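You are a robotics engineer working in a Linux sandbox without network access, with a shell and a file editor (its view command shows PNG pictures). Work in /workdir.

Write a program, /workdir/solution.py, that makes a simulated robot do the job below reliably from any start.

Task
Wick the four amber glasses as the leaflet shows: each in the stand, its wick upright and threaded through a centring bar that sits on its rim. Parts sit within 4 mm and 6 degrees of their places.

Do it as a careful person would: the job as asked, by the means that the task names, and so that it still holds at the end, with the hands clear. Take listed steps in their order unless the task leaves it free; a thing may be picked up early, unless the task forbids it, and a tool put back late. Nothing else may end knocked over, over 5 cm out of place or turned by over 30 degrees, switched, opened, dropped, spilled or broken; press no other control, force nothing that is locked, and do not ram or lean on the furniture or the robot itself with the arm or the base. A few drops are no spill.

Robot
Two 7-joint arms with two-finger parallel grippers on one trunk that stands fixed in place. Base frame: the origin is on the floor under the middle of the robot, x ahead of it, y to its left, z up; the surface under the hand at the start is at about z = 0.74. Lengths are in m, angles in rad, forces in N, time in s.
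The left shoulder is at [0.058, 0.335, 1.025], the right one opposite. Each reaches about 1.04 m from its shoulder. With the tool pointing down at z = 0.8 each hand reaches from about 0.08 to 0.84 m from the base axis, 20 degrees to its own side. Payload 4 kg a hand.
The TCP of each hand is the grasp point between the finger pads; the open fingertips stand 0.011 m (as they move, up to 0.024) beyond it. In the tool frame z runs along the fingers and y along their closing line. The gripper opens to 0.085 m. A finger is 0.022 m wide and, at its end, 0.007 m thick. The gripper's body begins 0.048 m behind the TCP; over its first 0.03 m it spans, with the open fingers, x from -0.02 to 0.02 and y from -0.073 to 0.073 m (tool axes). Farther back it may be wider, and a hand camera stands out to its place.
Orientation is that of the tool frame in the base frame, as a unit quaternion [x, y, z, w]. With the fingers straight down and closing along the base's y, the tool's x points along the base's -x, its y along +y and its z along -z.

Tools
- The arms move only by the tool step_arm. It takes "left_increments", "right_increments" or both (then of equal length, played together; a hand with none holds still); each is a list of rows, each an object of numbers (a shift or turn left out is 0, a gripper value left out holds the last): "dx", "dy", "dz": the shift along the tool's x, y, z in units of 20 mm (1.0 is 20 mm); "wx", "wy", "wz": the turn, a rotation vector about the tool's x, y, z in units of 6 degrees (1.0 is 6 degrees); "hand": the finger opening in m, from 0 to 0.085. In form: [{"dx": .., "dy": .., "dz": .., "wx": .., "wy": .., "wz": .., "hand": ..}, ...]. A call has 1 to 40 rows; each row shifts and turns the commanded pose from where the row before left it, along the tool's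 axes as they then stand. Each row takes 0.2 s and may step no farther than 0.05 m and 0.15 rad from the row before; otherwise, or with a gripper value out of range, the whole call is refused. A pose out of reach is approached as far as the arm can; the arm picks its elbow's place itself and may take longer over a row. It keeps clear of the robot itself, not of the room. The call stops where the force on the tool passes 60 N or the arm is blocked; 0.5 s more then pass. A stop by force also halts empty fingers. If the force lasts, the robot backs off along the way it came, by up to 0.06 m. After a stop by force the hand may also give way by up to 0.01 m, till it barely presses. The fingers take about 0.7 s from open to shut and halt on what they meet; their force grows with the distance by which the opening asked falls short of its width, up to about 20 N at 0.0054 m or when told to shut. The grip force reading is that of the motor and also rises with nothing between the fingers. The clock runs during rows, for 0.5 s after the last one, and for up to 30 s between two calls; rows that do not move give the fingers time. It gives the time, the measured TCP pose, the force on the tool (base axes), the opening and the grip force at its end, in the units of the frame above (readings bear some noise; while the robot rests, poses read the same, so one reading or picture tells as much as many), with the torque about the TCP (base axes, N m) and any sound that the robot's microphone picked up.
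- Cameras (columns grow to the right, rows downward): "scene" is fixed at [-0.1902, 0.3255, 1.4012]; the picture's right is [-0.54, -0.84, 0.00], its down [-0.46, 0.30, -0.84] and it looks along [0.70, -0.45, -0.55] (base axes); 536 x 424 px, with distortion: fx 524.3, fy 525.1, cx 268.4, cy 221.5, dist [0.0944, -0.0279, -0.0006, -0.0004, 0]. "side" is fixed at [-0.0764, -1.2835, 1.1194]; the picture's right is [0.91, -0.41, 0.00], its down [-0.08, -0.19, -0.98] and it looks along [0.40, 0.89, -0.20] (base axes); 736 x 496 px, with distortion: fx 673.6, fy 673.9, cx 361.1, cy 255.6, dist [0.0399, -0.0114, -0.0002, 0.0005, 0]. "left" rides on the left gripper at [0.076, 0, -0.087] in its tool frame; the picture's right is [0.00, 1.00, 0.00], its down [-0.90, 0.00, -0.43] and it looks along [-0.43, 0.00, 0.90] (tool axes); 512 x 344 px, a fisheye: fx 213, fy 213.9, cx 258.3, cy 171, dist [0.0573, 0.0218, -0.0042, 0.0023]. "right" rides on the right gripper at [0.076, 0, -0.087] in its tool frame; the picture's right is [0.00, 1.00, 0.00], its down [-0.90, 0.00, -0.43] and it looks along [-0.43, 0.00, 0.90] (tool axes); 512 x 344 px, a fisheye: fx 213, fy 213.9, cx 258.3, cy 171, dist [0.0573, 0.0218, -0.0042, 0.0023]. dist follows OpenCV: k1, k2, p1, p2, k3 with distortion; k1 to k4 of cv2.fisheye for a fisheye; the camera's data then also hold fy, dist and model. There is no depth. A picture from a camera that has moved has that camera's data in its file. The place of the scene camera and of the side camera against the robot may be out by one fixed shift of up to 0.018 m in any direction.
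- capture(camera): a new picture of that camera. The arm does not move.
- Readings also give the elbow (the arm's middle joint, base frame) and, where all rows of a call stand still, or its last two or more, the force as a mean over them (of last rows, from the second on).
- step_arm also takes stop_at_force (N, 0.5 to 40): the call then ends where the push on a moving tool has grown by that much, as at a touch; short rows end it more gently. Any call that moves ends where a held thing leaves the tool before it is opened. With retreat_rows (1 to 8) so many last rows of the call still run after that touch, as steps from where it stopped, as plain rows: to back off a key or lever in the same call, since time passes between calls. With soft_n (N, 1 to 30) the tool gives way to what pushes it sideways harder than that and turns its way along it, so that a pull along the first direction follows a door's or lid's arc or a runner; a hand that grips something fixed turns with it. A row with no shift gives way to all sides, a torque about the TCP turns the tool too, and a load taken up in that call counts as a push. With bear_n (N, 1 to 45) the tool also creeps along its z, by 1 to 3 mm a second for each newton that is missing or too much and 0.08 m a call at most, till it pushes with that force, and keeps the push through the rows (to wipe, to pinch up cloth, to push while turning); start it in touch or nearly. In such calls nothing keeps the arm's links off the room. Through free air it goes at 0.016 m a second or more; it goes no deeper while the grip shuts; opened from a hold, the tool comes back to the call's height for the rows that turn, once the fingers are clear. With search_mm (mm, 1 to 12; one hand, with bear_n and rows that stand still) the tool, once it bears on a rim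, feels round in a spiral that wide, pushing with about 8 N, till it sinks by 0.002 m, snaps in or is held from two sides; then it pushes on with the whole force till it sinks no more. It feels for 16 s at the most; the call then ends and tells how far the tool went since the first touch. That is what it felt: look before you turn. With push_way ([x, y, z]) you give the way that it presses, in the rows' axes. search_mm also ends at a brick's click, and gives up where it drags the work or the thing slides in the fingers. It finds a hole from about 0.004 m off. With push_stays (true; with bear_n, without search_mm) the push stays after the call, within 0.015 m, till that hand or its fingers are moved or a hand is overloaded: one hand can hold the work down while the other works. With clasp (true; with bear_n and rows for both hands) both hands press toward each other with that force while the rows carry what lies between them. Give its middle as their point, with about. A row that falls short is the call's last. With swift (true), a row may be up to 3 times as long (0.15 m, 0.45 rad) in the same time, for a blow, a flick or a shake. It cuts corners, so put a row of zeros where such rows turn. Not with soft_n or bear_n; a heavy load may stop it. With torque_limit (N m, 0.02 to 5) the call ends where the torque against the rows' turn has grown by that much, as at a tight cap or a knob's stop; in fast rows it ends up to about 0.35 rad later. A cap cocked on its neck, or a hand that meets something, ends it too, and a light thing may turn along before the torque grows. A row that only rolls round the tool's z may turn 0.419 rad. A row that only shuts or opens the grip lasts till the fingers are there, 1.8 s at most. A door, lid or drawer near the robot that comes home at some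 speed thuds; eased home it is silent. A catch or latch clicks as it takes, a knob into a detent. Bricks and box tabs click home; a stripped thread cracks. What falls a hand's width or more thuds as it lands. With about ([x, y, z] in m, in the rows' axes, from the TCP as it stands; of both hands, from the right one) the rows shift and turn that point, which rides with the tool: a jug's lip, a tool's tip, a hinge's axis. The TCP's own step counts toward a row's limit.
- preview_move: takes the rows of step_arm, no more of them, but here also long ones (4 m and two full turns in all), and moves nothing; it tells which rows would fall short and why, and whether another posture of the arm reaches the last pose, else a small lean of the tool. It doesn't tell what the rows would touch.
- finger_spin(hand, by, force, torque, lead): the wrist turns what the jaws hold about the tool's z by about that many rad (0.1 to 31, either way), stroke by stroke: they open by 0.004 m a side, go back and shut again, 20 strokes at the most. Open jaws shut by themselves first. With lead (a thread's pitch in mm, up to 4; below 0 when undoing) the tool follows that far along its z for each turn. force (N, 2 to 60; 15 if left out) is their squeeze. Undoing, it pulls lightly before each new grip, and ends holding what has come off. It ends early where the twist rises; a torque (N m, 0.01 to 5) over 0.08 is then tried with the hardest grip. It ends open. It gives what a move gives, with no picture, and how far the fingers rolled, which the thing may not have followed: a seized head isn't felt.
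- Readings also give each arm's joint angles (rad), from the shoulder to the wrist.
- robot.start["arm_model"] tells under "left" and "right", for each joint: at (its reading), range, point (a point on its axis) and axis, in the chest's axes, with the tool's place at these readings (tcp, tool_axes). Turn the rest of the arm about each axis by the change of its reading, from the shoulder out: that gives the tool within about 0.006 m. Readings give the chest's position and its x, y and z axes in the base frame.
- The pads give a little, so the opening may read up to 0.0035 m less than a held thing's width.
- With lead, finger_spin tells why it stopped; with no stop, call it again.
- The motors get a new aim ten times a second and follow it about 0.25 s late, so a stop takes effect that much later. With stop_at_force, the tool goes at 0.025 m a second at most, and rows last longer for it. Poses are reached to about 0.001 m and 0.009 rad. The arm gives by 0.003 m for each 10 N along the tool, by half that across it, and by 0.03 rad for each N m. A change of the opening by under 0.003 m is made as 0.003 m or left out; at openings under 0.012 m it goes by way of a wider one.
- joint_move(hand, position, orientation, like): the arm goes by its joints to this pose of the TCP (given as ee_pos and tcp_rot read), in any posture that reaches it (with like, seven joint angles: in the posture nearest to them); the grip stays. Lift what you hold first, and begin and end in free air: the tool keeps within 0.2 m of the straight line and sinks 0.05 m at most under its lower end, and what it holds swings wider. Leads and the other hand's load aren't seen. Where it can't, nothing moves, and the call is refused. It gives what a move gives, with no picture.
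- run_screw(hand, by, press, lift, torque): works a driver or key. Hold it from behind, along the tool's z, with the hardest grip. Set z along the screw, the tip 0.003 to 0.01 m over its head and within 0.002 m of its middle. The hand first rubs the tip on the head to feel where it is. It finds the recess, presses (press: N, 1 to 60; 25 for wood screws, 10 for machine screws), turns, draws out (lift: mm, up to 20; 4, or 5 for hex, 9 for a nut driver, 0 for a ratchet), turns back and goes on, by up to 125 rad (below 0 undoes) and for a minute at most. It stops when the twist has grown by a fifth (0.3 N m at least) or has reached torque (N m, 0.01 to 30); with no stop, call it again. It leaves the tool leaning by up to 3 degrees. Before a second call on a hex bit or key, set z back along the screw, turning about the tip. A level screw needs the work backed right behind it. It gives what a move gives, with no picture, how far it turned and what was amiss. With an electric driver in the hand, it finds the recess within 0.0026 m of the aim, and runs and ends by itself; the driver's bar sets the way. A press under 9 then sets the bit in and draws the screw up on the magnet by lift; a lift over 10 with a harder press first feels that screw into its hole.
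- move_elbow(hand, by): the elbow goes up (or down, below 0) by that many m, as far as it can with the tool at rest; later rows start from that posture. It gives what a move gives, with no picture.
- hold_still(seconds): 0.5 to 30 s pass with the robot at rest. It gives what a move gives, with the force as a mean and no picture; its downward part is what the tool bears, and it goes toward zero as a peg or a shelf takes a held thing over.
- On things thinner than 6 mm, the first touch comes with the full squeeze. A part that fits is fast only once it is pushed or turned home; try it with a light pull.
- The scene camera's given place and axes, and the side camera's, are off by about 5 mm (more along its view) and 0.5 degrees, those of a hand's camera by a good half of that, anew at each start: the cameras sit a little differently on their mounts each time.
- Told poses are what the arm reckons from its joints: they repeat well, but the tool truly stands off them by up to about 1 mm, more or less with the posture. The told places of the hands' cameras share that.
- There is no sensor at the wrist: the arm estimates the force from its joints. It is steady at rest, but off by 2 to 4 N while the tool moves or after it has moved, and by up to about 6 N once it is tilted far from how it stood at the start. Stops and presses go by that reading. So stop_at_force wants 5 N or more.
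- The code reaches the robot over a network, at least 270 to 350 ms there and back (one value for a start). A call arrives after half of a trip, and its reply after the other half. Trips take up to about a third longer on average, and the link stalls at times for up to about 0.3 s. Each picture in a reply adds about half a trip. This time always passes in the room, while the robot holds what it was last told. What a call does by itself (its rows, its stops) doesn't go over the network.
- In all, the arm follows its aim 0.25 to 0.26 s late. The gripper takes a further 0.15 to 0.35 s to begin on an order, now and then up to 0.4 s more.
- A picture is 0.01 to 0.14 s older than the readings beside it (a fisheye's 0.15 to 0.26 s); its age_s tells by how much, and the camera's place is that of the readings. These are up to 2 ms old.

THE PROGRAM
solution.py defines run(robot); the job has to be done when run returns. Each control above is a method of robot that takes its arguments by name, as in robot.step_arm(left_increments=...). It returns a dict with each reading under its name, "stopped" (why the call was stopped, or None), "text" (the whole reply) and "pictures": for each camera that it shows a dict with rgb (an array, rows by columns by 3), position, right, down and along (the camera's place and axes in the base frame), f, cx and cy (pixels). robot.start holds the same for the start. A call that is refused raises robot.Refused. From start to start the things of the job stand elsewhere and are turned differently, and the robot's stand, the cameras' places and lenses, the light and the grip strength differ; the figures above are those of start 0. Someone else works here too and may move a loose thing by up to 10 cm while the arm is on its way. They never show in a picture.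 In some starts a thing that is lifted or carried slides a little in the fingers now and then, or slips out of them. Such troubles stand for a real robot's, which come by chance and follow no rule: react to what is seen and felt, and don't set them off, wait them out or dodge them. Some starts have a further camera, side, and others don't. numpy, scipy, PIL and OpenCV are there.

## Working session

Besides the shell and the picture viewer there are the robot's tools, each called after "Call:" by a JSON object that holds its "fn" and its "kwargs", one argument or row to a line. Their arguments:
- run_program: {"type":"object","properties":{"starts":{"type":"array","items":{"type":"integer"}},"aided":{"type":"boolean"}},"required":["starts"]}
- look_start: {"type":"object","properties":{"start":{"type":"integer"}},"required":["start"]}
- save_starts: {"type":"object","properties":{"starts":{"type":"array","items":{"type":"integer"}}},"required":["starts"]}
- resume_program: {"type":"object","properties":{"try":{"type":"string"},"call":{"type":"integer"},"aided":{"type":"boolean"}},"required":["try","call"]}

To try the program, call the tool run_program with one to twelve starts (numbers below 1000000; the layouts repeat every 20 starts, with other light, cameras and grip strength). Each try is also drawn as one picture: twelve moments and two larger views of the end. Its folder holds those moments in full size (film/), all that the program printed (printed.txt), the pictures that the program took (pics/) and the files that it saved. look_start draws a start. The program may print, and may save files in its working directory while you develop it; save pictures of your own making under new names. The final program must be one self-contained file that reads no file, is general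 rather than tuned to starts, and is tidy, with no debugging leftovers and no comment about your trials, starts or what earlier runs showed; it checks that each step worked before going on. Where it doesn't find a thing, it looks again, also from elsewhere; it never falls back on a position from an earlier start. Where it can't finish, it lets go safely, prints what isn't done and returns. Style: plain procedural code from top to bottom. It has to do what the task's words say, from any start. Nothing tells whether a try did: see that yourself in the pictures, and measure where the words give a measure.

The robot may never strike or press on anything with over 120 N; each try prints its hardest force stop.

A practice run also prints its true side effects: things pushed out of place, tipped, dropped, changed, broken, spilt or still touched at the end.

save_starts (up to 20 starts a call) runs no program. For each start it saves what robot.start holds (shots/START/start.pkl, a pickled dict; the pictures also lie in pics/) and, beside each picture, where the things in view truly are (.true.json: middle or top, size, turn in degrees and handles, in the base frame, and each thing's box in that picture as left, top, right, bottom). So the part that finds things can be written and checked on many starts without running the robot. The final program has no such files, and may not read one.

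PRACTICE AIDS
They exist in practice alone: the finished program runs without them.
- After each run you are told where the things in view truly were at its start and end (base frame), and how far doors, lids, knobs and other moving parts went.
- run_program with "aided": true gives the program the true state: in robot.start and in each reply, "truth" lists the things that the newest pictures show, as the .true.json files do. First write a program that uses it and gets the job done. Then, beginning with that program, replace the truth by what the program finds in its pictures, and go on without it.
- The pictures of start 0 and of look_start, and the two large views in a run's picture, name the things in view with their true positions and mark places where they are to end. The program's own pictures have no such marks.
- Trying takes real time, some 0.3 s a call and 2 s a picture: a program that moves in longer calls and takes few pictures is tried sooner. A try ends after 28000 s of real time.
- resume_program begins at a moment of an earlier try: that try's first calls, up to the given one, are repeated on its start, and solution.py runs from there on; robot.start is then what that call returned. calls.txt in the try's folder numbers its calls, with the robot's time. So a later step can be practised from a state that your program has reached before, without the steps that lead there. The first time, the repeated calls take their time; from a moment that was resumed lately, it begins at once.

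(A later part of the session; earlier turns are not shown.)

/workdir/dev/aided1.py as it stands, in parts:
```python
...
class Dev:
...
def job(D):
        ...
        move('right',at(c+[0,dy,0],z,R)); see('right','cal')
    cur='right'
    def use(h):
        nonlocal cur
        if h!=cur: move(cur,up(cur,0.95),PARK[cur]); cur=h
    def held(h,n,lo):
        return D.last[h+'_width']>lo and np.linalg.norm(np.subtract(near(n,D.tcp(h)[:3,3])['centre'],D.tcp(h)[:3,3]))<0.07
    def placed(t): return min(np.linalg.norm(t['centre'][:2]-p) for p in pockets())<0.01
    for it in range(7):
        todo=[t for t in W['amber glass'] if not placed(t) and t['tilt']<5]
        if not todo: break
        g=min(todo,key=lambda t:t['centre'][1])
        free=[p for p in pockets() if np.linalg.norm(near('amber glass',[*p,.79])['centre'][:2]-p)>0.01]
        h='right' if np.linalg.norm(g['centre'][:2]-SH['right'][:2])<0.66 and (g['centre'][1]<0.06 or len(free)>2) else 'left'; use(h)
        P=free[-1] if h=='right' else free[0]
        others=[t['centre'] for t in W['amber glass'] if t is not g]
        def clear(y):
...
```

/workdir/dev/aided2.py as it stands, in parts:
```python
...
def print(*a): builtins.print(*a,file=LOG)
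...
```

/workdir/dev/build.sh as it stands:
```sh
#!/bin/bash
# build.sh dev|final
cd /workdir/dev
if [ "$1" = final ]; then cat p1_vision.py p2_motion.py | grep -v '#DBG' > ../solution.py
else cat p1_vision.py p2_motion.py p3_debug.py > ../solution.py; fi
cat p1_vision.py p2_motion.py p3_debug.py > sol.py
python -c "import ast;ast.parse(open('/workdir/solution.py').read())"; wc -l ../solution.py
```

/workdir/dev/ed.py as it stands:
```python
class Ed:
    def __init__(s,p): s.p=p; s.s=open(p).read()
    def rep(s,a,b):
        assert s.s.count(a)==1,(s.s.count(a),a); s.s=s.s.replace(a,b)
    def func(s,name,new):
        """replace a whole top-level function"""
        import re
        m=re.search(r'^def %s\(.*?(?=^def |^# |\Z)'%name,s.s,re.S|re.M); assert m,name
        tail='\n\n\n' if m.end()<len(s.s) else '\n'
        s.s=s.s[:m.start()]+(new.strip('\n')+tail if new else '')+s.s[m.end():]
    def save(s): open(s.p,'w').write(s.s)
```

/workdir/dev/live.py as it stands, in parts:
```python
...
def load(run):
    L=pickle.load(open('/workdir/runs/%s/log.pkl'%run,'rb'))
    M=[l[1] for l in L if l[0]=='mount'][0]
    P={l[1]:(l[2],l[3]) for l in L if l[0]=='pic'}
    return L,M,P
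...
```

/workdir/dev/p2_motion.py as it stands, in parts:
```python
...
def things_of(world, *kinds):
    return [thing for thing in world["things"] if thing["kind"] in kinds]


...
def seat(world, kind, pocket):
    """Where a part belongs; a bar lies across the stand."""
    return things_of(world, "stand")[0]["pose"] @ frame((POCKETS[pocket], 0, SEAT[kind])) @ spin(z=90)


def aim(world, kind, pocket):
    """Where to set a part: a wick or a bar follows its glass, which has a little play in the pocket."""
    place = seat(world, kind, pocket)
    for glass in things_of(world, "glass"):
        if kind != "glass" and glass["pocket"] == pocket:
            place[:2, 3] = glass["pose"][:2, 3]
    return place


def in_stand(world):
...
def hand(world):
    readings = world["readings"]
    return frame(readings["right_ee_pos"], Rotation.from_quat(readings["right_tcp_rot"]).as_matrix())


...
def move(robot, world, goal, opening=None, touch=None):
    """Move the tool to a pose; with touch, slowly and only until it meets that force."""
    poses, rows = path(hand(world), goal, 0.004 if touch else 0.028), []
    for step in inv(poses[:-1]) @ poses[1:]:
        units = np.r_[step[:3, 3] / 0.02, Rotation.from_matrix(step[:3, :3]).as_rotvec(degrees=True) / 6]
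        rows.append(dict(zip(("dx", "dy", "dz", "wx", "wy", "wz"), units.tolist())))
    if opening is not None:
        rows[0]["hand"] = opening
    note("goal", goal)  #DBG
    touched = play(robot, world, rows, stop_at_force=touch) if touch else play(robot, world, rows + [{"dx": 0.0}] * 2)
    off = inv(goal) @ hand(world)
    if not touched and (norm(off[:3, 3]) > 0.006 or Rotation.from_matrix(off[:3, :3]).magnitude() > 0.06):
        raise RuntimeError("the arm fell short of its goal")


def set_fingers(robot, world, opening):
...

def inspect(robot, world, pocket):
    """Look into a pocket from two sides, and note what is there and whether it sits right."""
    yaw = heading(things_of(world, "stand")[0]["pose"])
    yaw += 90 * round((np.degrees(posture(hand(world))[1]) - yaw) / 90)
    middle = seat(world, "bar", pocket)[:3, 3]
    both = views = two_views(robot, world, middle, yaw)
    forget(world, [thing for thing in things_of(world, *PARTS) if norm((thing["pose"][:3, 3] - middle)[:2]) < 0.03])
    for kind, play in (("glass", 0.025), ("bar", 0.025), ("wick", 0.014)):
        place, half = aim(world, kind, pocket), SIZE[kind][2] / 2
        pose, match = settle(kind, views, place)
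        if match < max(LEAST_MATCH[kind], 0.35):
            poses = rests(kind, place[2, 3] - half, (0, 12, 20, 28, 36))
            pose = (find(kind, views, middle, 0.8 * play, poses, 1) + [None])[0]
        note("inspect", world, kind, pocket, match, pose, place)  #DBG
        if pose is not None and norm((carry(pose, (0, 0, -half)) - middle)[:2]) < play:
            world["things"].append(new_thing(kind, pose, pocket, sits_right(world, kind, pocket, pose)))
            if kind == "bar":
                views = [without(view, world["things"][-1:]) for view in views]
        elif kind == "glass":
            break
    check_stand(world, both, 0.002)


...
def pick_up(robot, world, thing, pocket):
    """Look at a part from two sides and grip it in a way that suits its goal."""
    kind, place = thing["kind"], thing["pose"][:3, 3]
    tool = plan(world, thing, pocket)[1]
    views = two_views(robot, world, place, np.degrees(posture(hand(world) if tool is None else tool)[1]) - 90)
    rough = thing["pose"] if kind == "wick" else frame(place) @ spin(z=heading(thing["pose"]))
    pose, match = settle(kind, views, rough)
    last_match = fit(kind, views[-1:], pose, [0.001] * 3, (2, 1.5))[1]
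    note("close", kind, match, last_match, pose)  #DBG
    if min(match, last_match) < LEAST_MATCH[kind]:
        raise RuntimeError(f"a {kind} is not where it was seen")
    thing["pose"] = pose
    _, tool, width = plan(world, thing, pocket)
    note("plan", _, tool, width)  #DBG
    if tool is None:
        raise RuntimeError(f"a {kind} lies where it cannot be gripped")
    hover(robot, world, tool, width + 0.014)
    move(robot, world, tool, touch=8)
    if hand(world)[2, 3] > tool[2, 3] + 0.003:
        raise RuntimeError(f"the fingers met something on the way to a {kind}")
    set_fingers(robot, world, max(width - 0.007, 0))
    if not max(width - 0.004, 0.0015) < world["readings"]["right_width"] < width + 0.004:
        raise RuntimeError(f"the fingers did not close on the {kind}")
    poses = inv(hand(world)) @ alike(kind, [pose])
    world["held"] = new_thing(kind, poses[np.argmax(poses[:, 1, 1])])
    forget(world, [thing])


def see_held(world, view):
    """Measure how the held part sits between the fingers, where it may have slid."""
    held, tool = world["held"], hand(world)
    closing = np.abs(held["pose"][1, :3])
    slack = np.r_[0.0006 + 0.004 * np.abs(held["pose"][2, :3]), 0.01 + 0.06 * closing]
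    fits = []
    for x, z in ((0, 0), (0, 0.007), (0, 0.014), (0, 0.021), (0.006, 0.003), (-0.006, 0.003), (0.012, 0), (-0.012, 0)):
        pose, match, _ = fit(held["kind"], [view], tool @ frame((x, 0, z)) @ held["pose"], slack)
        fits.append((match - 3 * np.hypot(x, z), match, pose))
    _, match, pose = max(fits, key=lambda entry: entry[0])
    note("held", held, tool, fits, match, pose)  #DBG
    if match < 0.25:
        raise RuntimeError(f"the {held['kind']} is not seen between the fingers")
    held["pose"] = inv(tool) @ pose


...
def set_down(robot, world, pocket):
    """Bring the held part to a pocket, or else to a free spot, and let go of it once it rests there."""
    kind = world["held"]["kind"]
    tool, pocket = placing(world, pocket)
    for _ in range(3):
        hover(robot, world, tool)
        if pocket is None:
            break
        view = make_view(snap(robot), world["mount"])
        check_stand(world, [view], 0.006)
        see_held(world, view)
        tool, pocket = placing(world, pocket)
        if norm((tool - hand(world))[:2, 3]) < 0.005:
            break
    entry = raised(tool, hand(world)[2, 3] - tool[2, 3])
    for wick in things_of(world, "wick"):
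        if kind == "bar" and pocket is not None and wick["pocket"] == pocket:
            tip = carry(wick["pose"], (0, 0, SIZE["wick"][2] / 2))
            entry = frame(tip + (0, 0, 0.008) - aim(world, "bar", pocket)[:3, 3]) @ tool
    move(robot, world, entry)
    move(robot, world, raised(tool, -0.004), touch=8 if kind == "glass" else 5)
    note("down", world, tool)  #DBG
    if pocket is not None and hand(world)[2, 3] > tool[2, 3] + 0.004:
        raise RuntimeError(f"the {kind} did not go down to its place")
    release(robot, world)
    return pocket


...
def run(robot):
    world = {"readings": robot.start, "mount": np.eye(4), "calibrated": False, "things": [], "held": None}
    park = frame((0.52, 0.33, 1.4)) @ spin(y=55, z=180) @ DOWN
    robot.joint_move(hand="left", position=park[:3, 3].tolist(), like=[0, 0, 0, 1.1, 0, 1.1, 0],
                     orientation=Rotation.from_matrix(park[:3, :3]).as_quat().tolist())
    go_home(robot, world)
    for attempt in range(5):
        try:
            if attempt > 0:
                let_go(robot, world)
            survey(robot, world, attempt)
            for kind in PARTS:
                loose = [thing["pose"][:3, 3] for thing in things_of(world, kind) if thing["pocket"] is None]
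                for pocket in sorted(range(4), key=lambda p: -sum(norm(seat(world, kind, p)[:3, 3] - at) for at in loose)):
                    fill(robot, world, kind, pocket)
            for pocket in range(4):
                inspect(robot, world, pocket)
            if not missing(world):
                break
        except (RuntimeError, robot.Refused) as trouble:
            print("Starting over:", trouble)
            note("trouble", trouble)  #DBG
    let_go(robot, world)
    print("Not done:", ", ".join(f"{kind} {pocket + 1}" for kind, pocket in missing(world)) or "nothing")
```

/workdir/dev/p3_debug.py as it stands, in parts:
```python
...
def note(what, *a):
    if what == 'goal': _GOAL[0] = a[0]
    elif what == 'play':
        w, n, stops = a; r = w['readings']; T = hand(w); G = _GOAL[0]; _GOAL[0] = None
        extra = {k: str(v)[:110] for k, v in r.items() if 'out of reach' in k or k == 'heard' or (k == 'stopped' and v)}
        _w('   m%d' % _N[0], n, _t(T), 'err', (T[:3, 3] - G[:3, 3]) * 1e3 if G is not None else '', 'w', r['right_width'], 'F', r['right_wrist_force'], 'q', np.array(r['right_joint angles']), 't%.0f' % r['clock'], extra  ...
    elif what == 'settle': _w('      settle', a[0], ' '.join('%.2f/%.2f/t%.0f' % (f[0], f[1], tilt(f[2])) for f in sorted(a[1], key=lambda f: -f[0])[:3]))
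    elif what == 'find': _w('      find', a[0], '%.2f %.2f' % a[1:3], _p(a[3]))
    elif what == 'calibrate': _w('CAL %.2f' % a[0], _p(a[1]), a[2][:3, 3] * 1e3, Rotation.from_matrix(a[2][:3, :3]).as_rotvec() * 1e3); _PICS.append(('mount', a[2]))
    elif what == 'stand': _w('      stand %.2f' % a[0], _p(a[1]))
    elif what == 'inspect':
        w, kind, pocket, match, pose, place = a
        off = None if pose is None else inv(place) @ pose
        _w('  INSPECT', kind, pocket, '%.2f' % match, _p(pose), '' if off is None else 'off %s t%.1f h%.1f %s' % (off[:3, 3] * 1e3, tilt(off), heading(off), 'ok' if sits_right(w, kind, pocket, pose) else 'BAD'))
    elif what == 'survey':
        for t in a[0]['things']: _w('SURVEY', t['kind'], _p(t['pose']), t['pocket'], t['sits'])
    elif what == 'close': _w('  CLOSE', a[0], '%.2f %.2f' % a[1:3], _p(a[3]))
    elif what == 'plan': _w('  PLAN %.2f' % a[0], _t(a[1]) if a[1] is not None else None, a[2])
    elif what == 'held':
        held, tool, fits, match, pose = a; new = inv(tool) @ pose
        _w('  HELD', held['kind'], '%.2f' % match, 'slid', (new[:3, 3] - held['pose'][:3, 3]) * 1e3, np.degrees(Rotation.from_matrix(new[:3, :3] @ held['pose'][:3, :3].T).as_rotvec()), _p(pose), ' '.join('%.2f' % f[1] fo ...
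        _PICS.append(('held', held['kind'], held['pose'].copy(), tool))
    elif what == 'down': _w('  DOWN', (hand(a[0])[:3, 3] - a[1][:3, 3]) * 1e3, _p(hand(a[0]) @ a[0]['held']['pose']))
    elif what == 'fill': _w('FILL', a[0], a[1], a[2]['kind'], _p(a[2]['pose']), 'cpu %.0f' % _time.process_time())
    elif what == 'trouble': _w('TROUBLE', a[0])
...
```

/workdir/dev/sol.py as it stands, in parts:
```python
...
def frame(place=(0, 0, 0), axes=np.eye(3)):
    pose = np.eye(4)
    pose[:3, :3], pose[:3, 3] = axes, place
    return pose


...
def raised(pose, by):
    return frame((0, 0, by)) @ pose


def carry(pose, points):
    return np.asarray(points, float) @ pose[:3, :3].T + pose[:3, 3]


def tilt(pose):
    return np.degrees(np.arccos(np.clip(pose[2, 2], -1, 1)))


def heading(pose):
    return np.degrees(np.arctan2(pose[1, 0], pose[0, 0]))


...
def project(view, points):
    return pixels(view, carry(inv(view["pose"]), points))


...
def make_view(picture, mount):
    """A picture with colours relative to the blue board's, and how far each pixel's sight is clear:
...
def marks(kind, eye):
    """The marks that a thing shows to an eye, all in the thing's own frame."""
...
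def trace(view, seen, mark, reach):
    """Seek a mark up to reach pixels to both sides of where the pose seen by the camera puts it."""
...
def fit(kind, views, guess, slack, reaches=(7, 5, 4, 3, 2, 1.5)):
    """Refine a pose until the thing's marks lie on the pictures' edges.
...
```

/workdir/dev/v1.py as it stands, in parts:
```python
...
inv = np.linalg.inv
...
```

View /tmp/a.png

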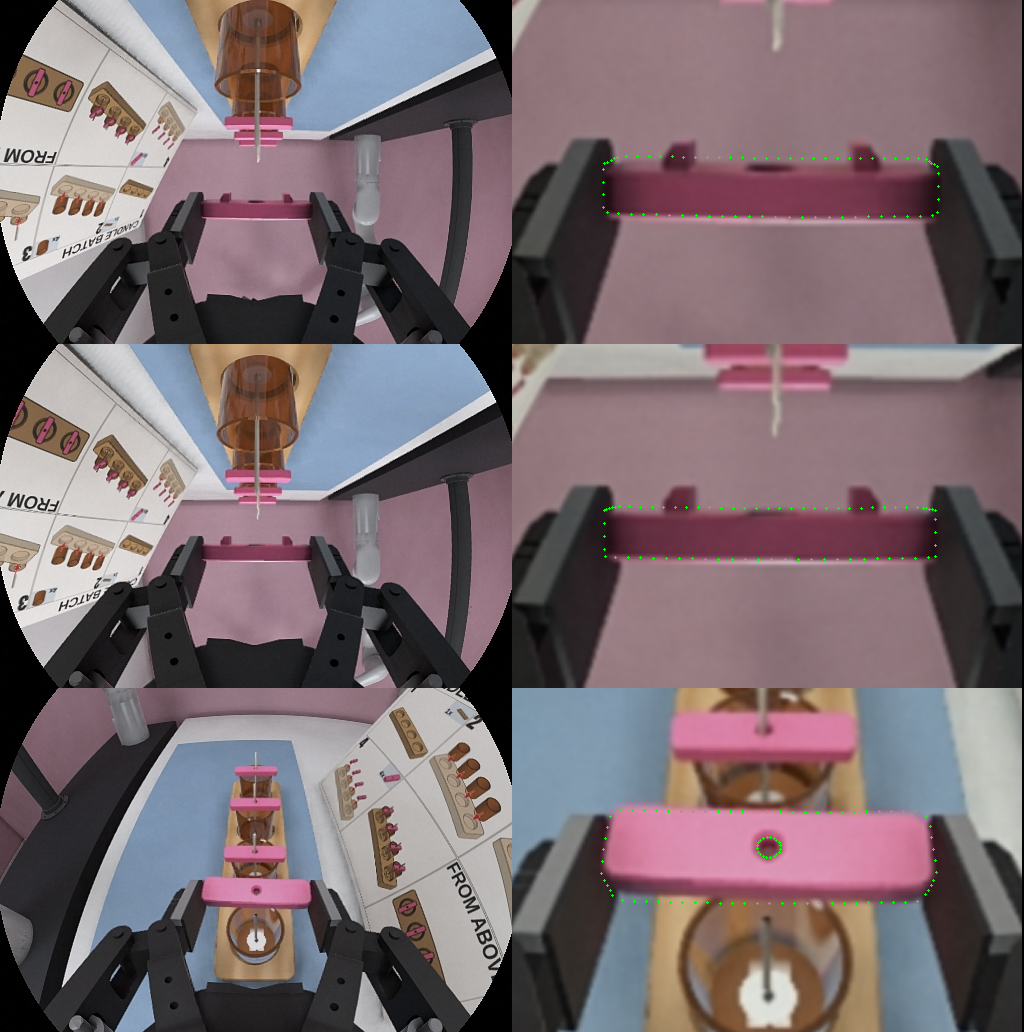

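```bash
cd /workdir/dev; cat > t_a.py <<'EOF'
from live import *
L,M,P=load('013_start139')
H=[(i,l) for i,l in enumerate(L) if l[0]=='held'][-3:]
for i,l in H[:2]:
    pic=[x for x in L[:i] if x[0]=='pic'][-1]; v=make_view(pic[2],M); G=l[3]@l[2]
    G,m,_=fit('bar',[v],G,[.001,.001,.004,.05,.01,.01])
    seen=inv(v['pose'])@G
    for mk in marks('bar',inv(seen)[:3,3]):
        p,f,a,s,c=trace(v,seen,mk,1.5); print(m,len(p),c.sum(),np.round(s,1))
    u=project(v,G[:3,3]).astype(int); print(v['colour'][u[1]-14:u[1]+16:2,u[0]+15])
EOF
python t_a.py
```

```text
0.19964133936864817 70 54 [0.  0.  0.  0.  0.  0.  0.2 0.3 0.3 0.4 0.5 0.4 0.4 0.5 0.6 0.4 0.4 0.4 0.3 0.4 0.4 0.4 0.4 0.4 0.4 0.5 0.5 0.4 0.4 0.  0.  0.  0.  0.  0.  0.3 0.3 0.2 0.  0.1 0.2 0.2 0.1 0.  0.  0.1 0.2 0.3 0.3 0.3 0.  0.  0.2 0.3
 0.3 0.2 0.2 0.1 0.  0.  0.  0.2 0.2 0.2 0.1 0.2 0.  0.  0.  0. ]
[[1.16 0.8  0.74]
 [1.15 0.79 0.74]
 [1.16 0.8  0.74]
 [1.17 0.8  0.74]
 [1.18 0.8  0.75]
 [1.16 0.68 0.65]
 [1.13 0.56 0.56]
 [1.08 0.47 0.53]
 [1.01 0.39 0.48]
 [0.99 0.38 0.47]
 [1.   0.39 0.47]
 [0.99 0.39 0.47]
 [0.97 0.38 0.46]
 [0.96 0.38 0.46]
 [1.25 0.73 0.73]]
0.21427043203723795 70 50 [0.  0.  0.3 0.2 0.3 0.3 0.3 0.4 0.4 0.3 0.3 0.3 0.4 0.4 0.5 0.5 0.4 0.4 0.3 0.3 0.3 0.3 0.3 0.2 0.1 0.  0.  0.  0.  0.  0.  0.  0.  0.  0.  0.2 0.4 0.4 0.4 0.2 0.1 0.2 0.5 0.4 0.4 0.5 0.4 0.4 0.5 0.5 0.2 0.3 0.3 0.3
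 0.2 0.1 0.1 0.1 0.3 0.3 0.2 0.2 0.  0.  0.  0.  0.  0.  0.  0. ]
[[1.19 0.81 0.75]
 [1.19 0.81 0.75]
 [1.2  0.82 0.76]
 [1.19 0.82 0.76]
 [1.22 0.8  0.75]
 [1.19 0.65 0.65]
 [1.05 0.44 0.5 ]
 [0.95 0.37 0.45]
 [0.93 0.37 0.44]
 [0.94 0.37 0.45]
 [0.92 0.37 0.44]
 [0.93 0.37 0.44]
 [0.91 0.36 0.43]
 [1.07 0.6  0.62]
 [1.29 0.91 0.84]]
```

```bash
cd /workdir/dev; python - <<'EOF'
from ed import Ed
e=Ed('p2_motion.py')
e.func('aim','''
def aim(world, kind, pocket):
    """Where to set a part: a glass has a little play in its pocket, so its wick and bar meet it halfway."""
    place = seat(world, kind, pocket)
    for glass in things_of(world, "glass"):
        if kind != "glass" and glass["pocket"] == pocket:
            place[:2, 3] = (place[:2, 3] + glass["pose"][:2, 3]) / 2
    return place
''')
e.func('sits_right','''
def sits_right(world, kind, pocket, pose, limit):
    """Whether a part is upright and within a limit of its place, both in the stand and in its glass."""
    place, middle = seat(world, kind, pocket), aim(world, kind, pocket)
    aside = max(norm((pose - axis)[:2, 3]) for axis in (place, 2 * middle - place))
    turned = abs((heading(inv(place) @ pose) + 90) % 180 - 90) if kind == "bar" else 0
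    return aside < limit and abs(pose[2, 3] - place[2, 3]) < 0.003 and tilt(pose) < 4.5 and turned < 4.5
''')
e.rep('def inspect(robot, world, pocket):','def inspect(robot, world, pocket, limit=0.0033):')
e.rep('sits_right(world, kind, pocket, pose)))','sits_right(world, kind, pocket, pose, limit)))')
e.rep('''        if pose is not None and norm((carry(pose, (0, 0, -half)) - middle)[:2]) < play:
''','''        if pose is not None and all(norm((carry(pose, (0, 0, z)) - middle)[:2]) < reach
                                    for z, reach in ((-half, play), (0, 0.023))):
''')
e.rep('''            inspect(robot, world, pocket)
    raise RuntimeError(f"a {kind} does not sit right")''','''            inspect(robot, world, pocket, 0.0026)
    raise RuntimeError(f"a {kind} does not sit right")''')
e.rep('''    """Move the tool to a pose; with touch, slowly and only until it meets that force."""''','''    """Move the tool to a pose; with touch, slowly and only until it meets that force. Gives whether it did."""''')
e.rep('''        raise RuntimeError("the arm fell short of its goal")
''','''        raise RuntimeError("the arm fell short of its goal")
    return touched
''')
e.rep('''    move(robot, world, tool, touch=8)
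    if hand(world)[2, 3] > tool[2, 3] + 0.003:
''','''    for _ in range(2):
        if not move(robot, world, tool, touch=8):
            break
    if hand(world)[2, 3] > tool[2, 3] + 0.003:
''')
e.rep('''    for x, z in ((0, 0), (0, 0.007), (0, 0.014), (0, 0.021), (0.006, 0.003), (-0.006, 0.003), (0.012, 0), (-0.012, 0)):
        pose, match, _ = fit(held["kind"], [view], tool @ frame((x, 0, z)) @ held["pose"], slack)
        fits.append((match - 3 * np.hypot(x, z), match, pose))
''','''    for x, z in [(0, z) for z in (0, 0.007, 0.014, 0.021)] + [(x, 0.002) for x in (-0.012, -0.007, -0.0035, 0.0035, 0.007, 0.012)]:
        pose, match, _ = fit(held["kind"], [view], tool @ frame((x, 0, z)) @ held["pose"], slack)
        fits.append((match * (0.87 - 4 * np.hypot(x, z) if z else 1), match, pose))
''')
e.rep('    if match < 0.25:\n        raise RuntimeError(f"the {held','    if match < 0.14:\n        raise RuntimeError(f"the {held')
e.rep('''    move(robot, world, raised(tool, -0.004), touch=8 if kind == "glass" else 5)
    note("down", world, tool)  #DBG
    if pocket is not None and hand(world)[2, 3] > tool[2, 3] + 0.004:
''','''    for depth in (0.003, 0.003, 0.006, 0.009):  # the force reading drifts, so a touch too high up is tried again
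        if move(robot, world, raised(tool, -depth), touch=6) and hand(world)[2, 3] < tool[2, 3] + 0.004:
            break
    note("down", world, tool)  #DBG
    if pocket is not None and hand(world)[2, 3] > tool[2, 3] + 0.004:
''')
e.rep('range(5):','range(7):')
e.save()
e=Ed('p3_debug.py')
e.rep("sits_right(w, kind, pocket, pose)","sits_right(w, kind, pocket, pose, .0026)")
e.save()
EOF
./build.sh dev
```

```text
1052 ../solution.py
```

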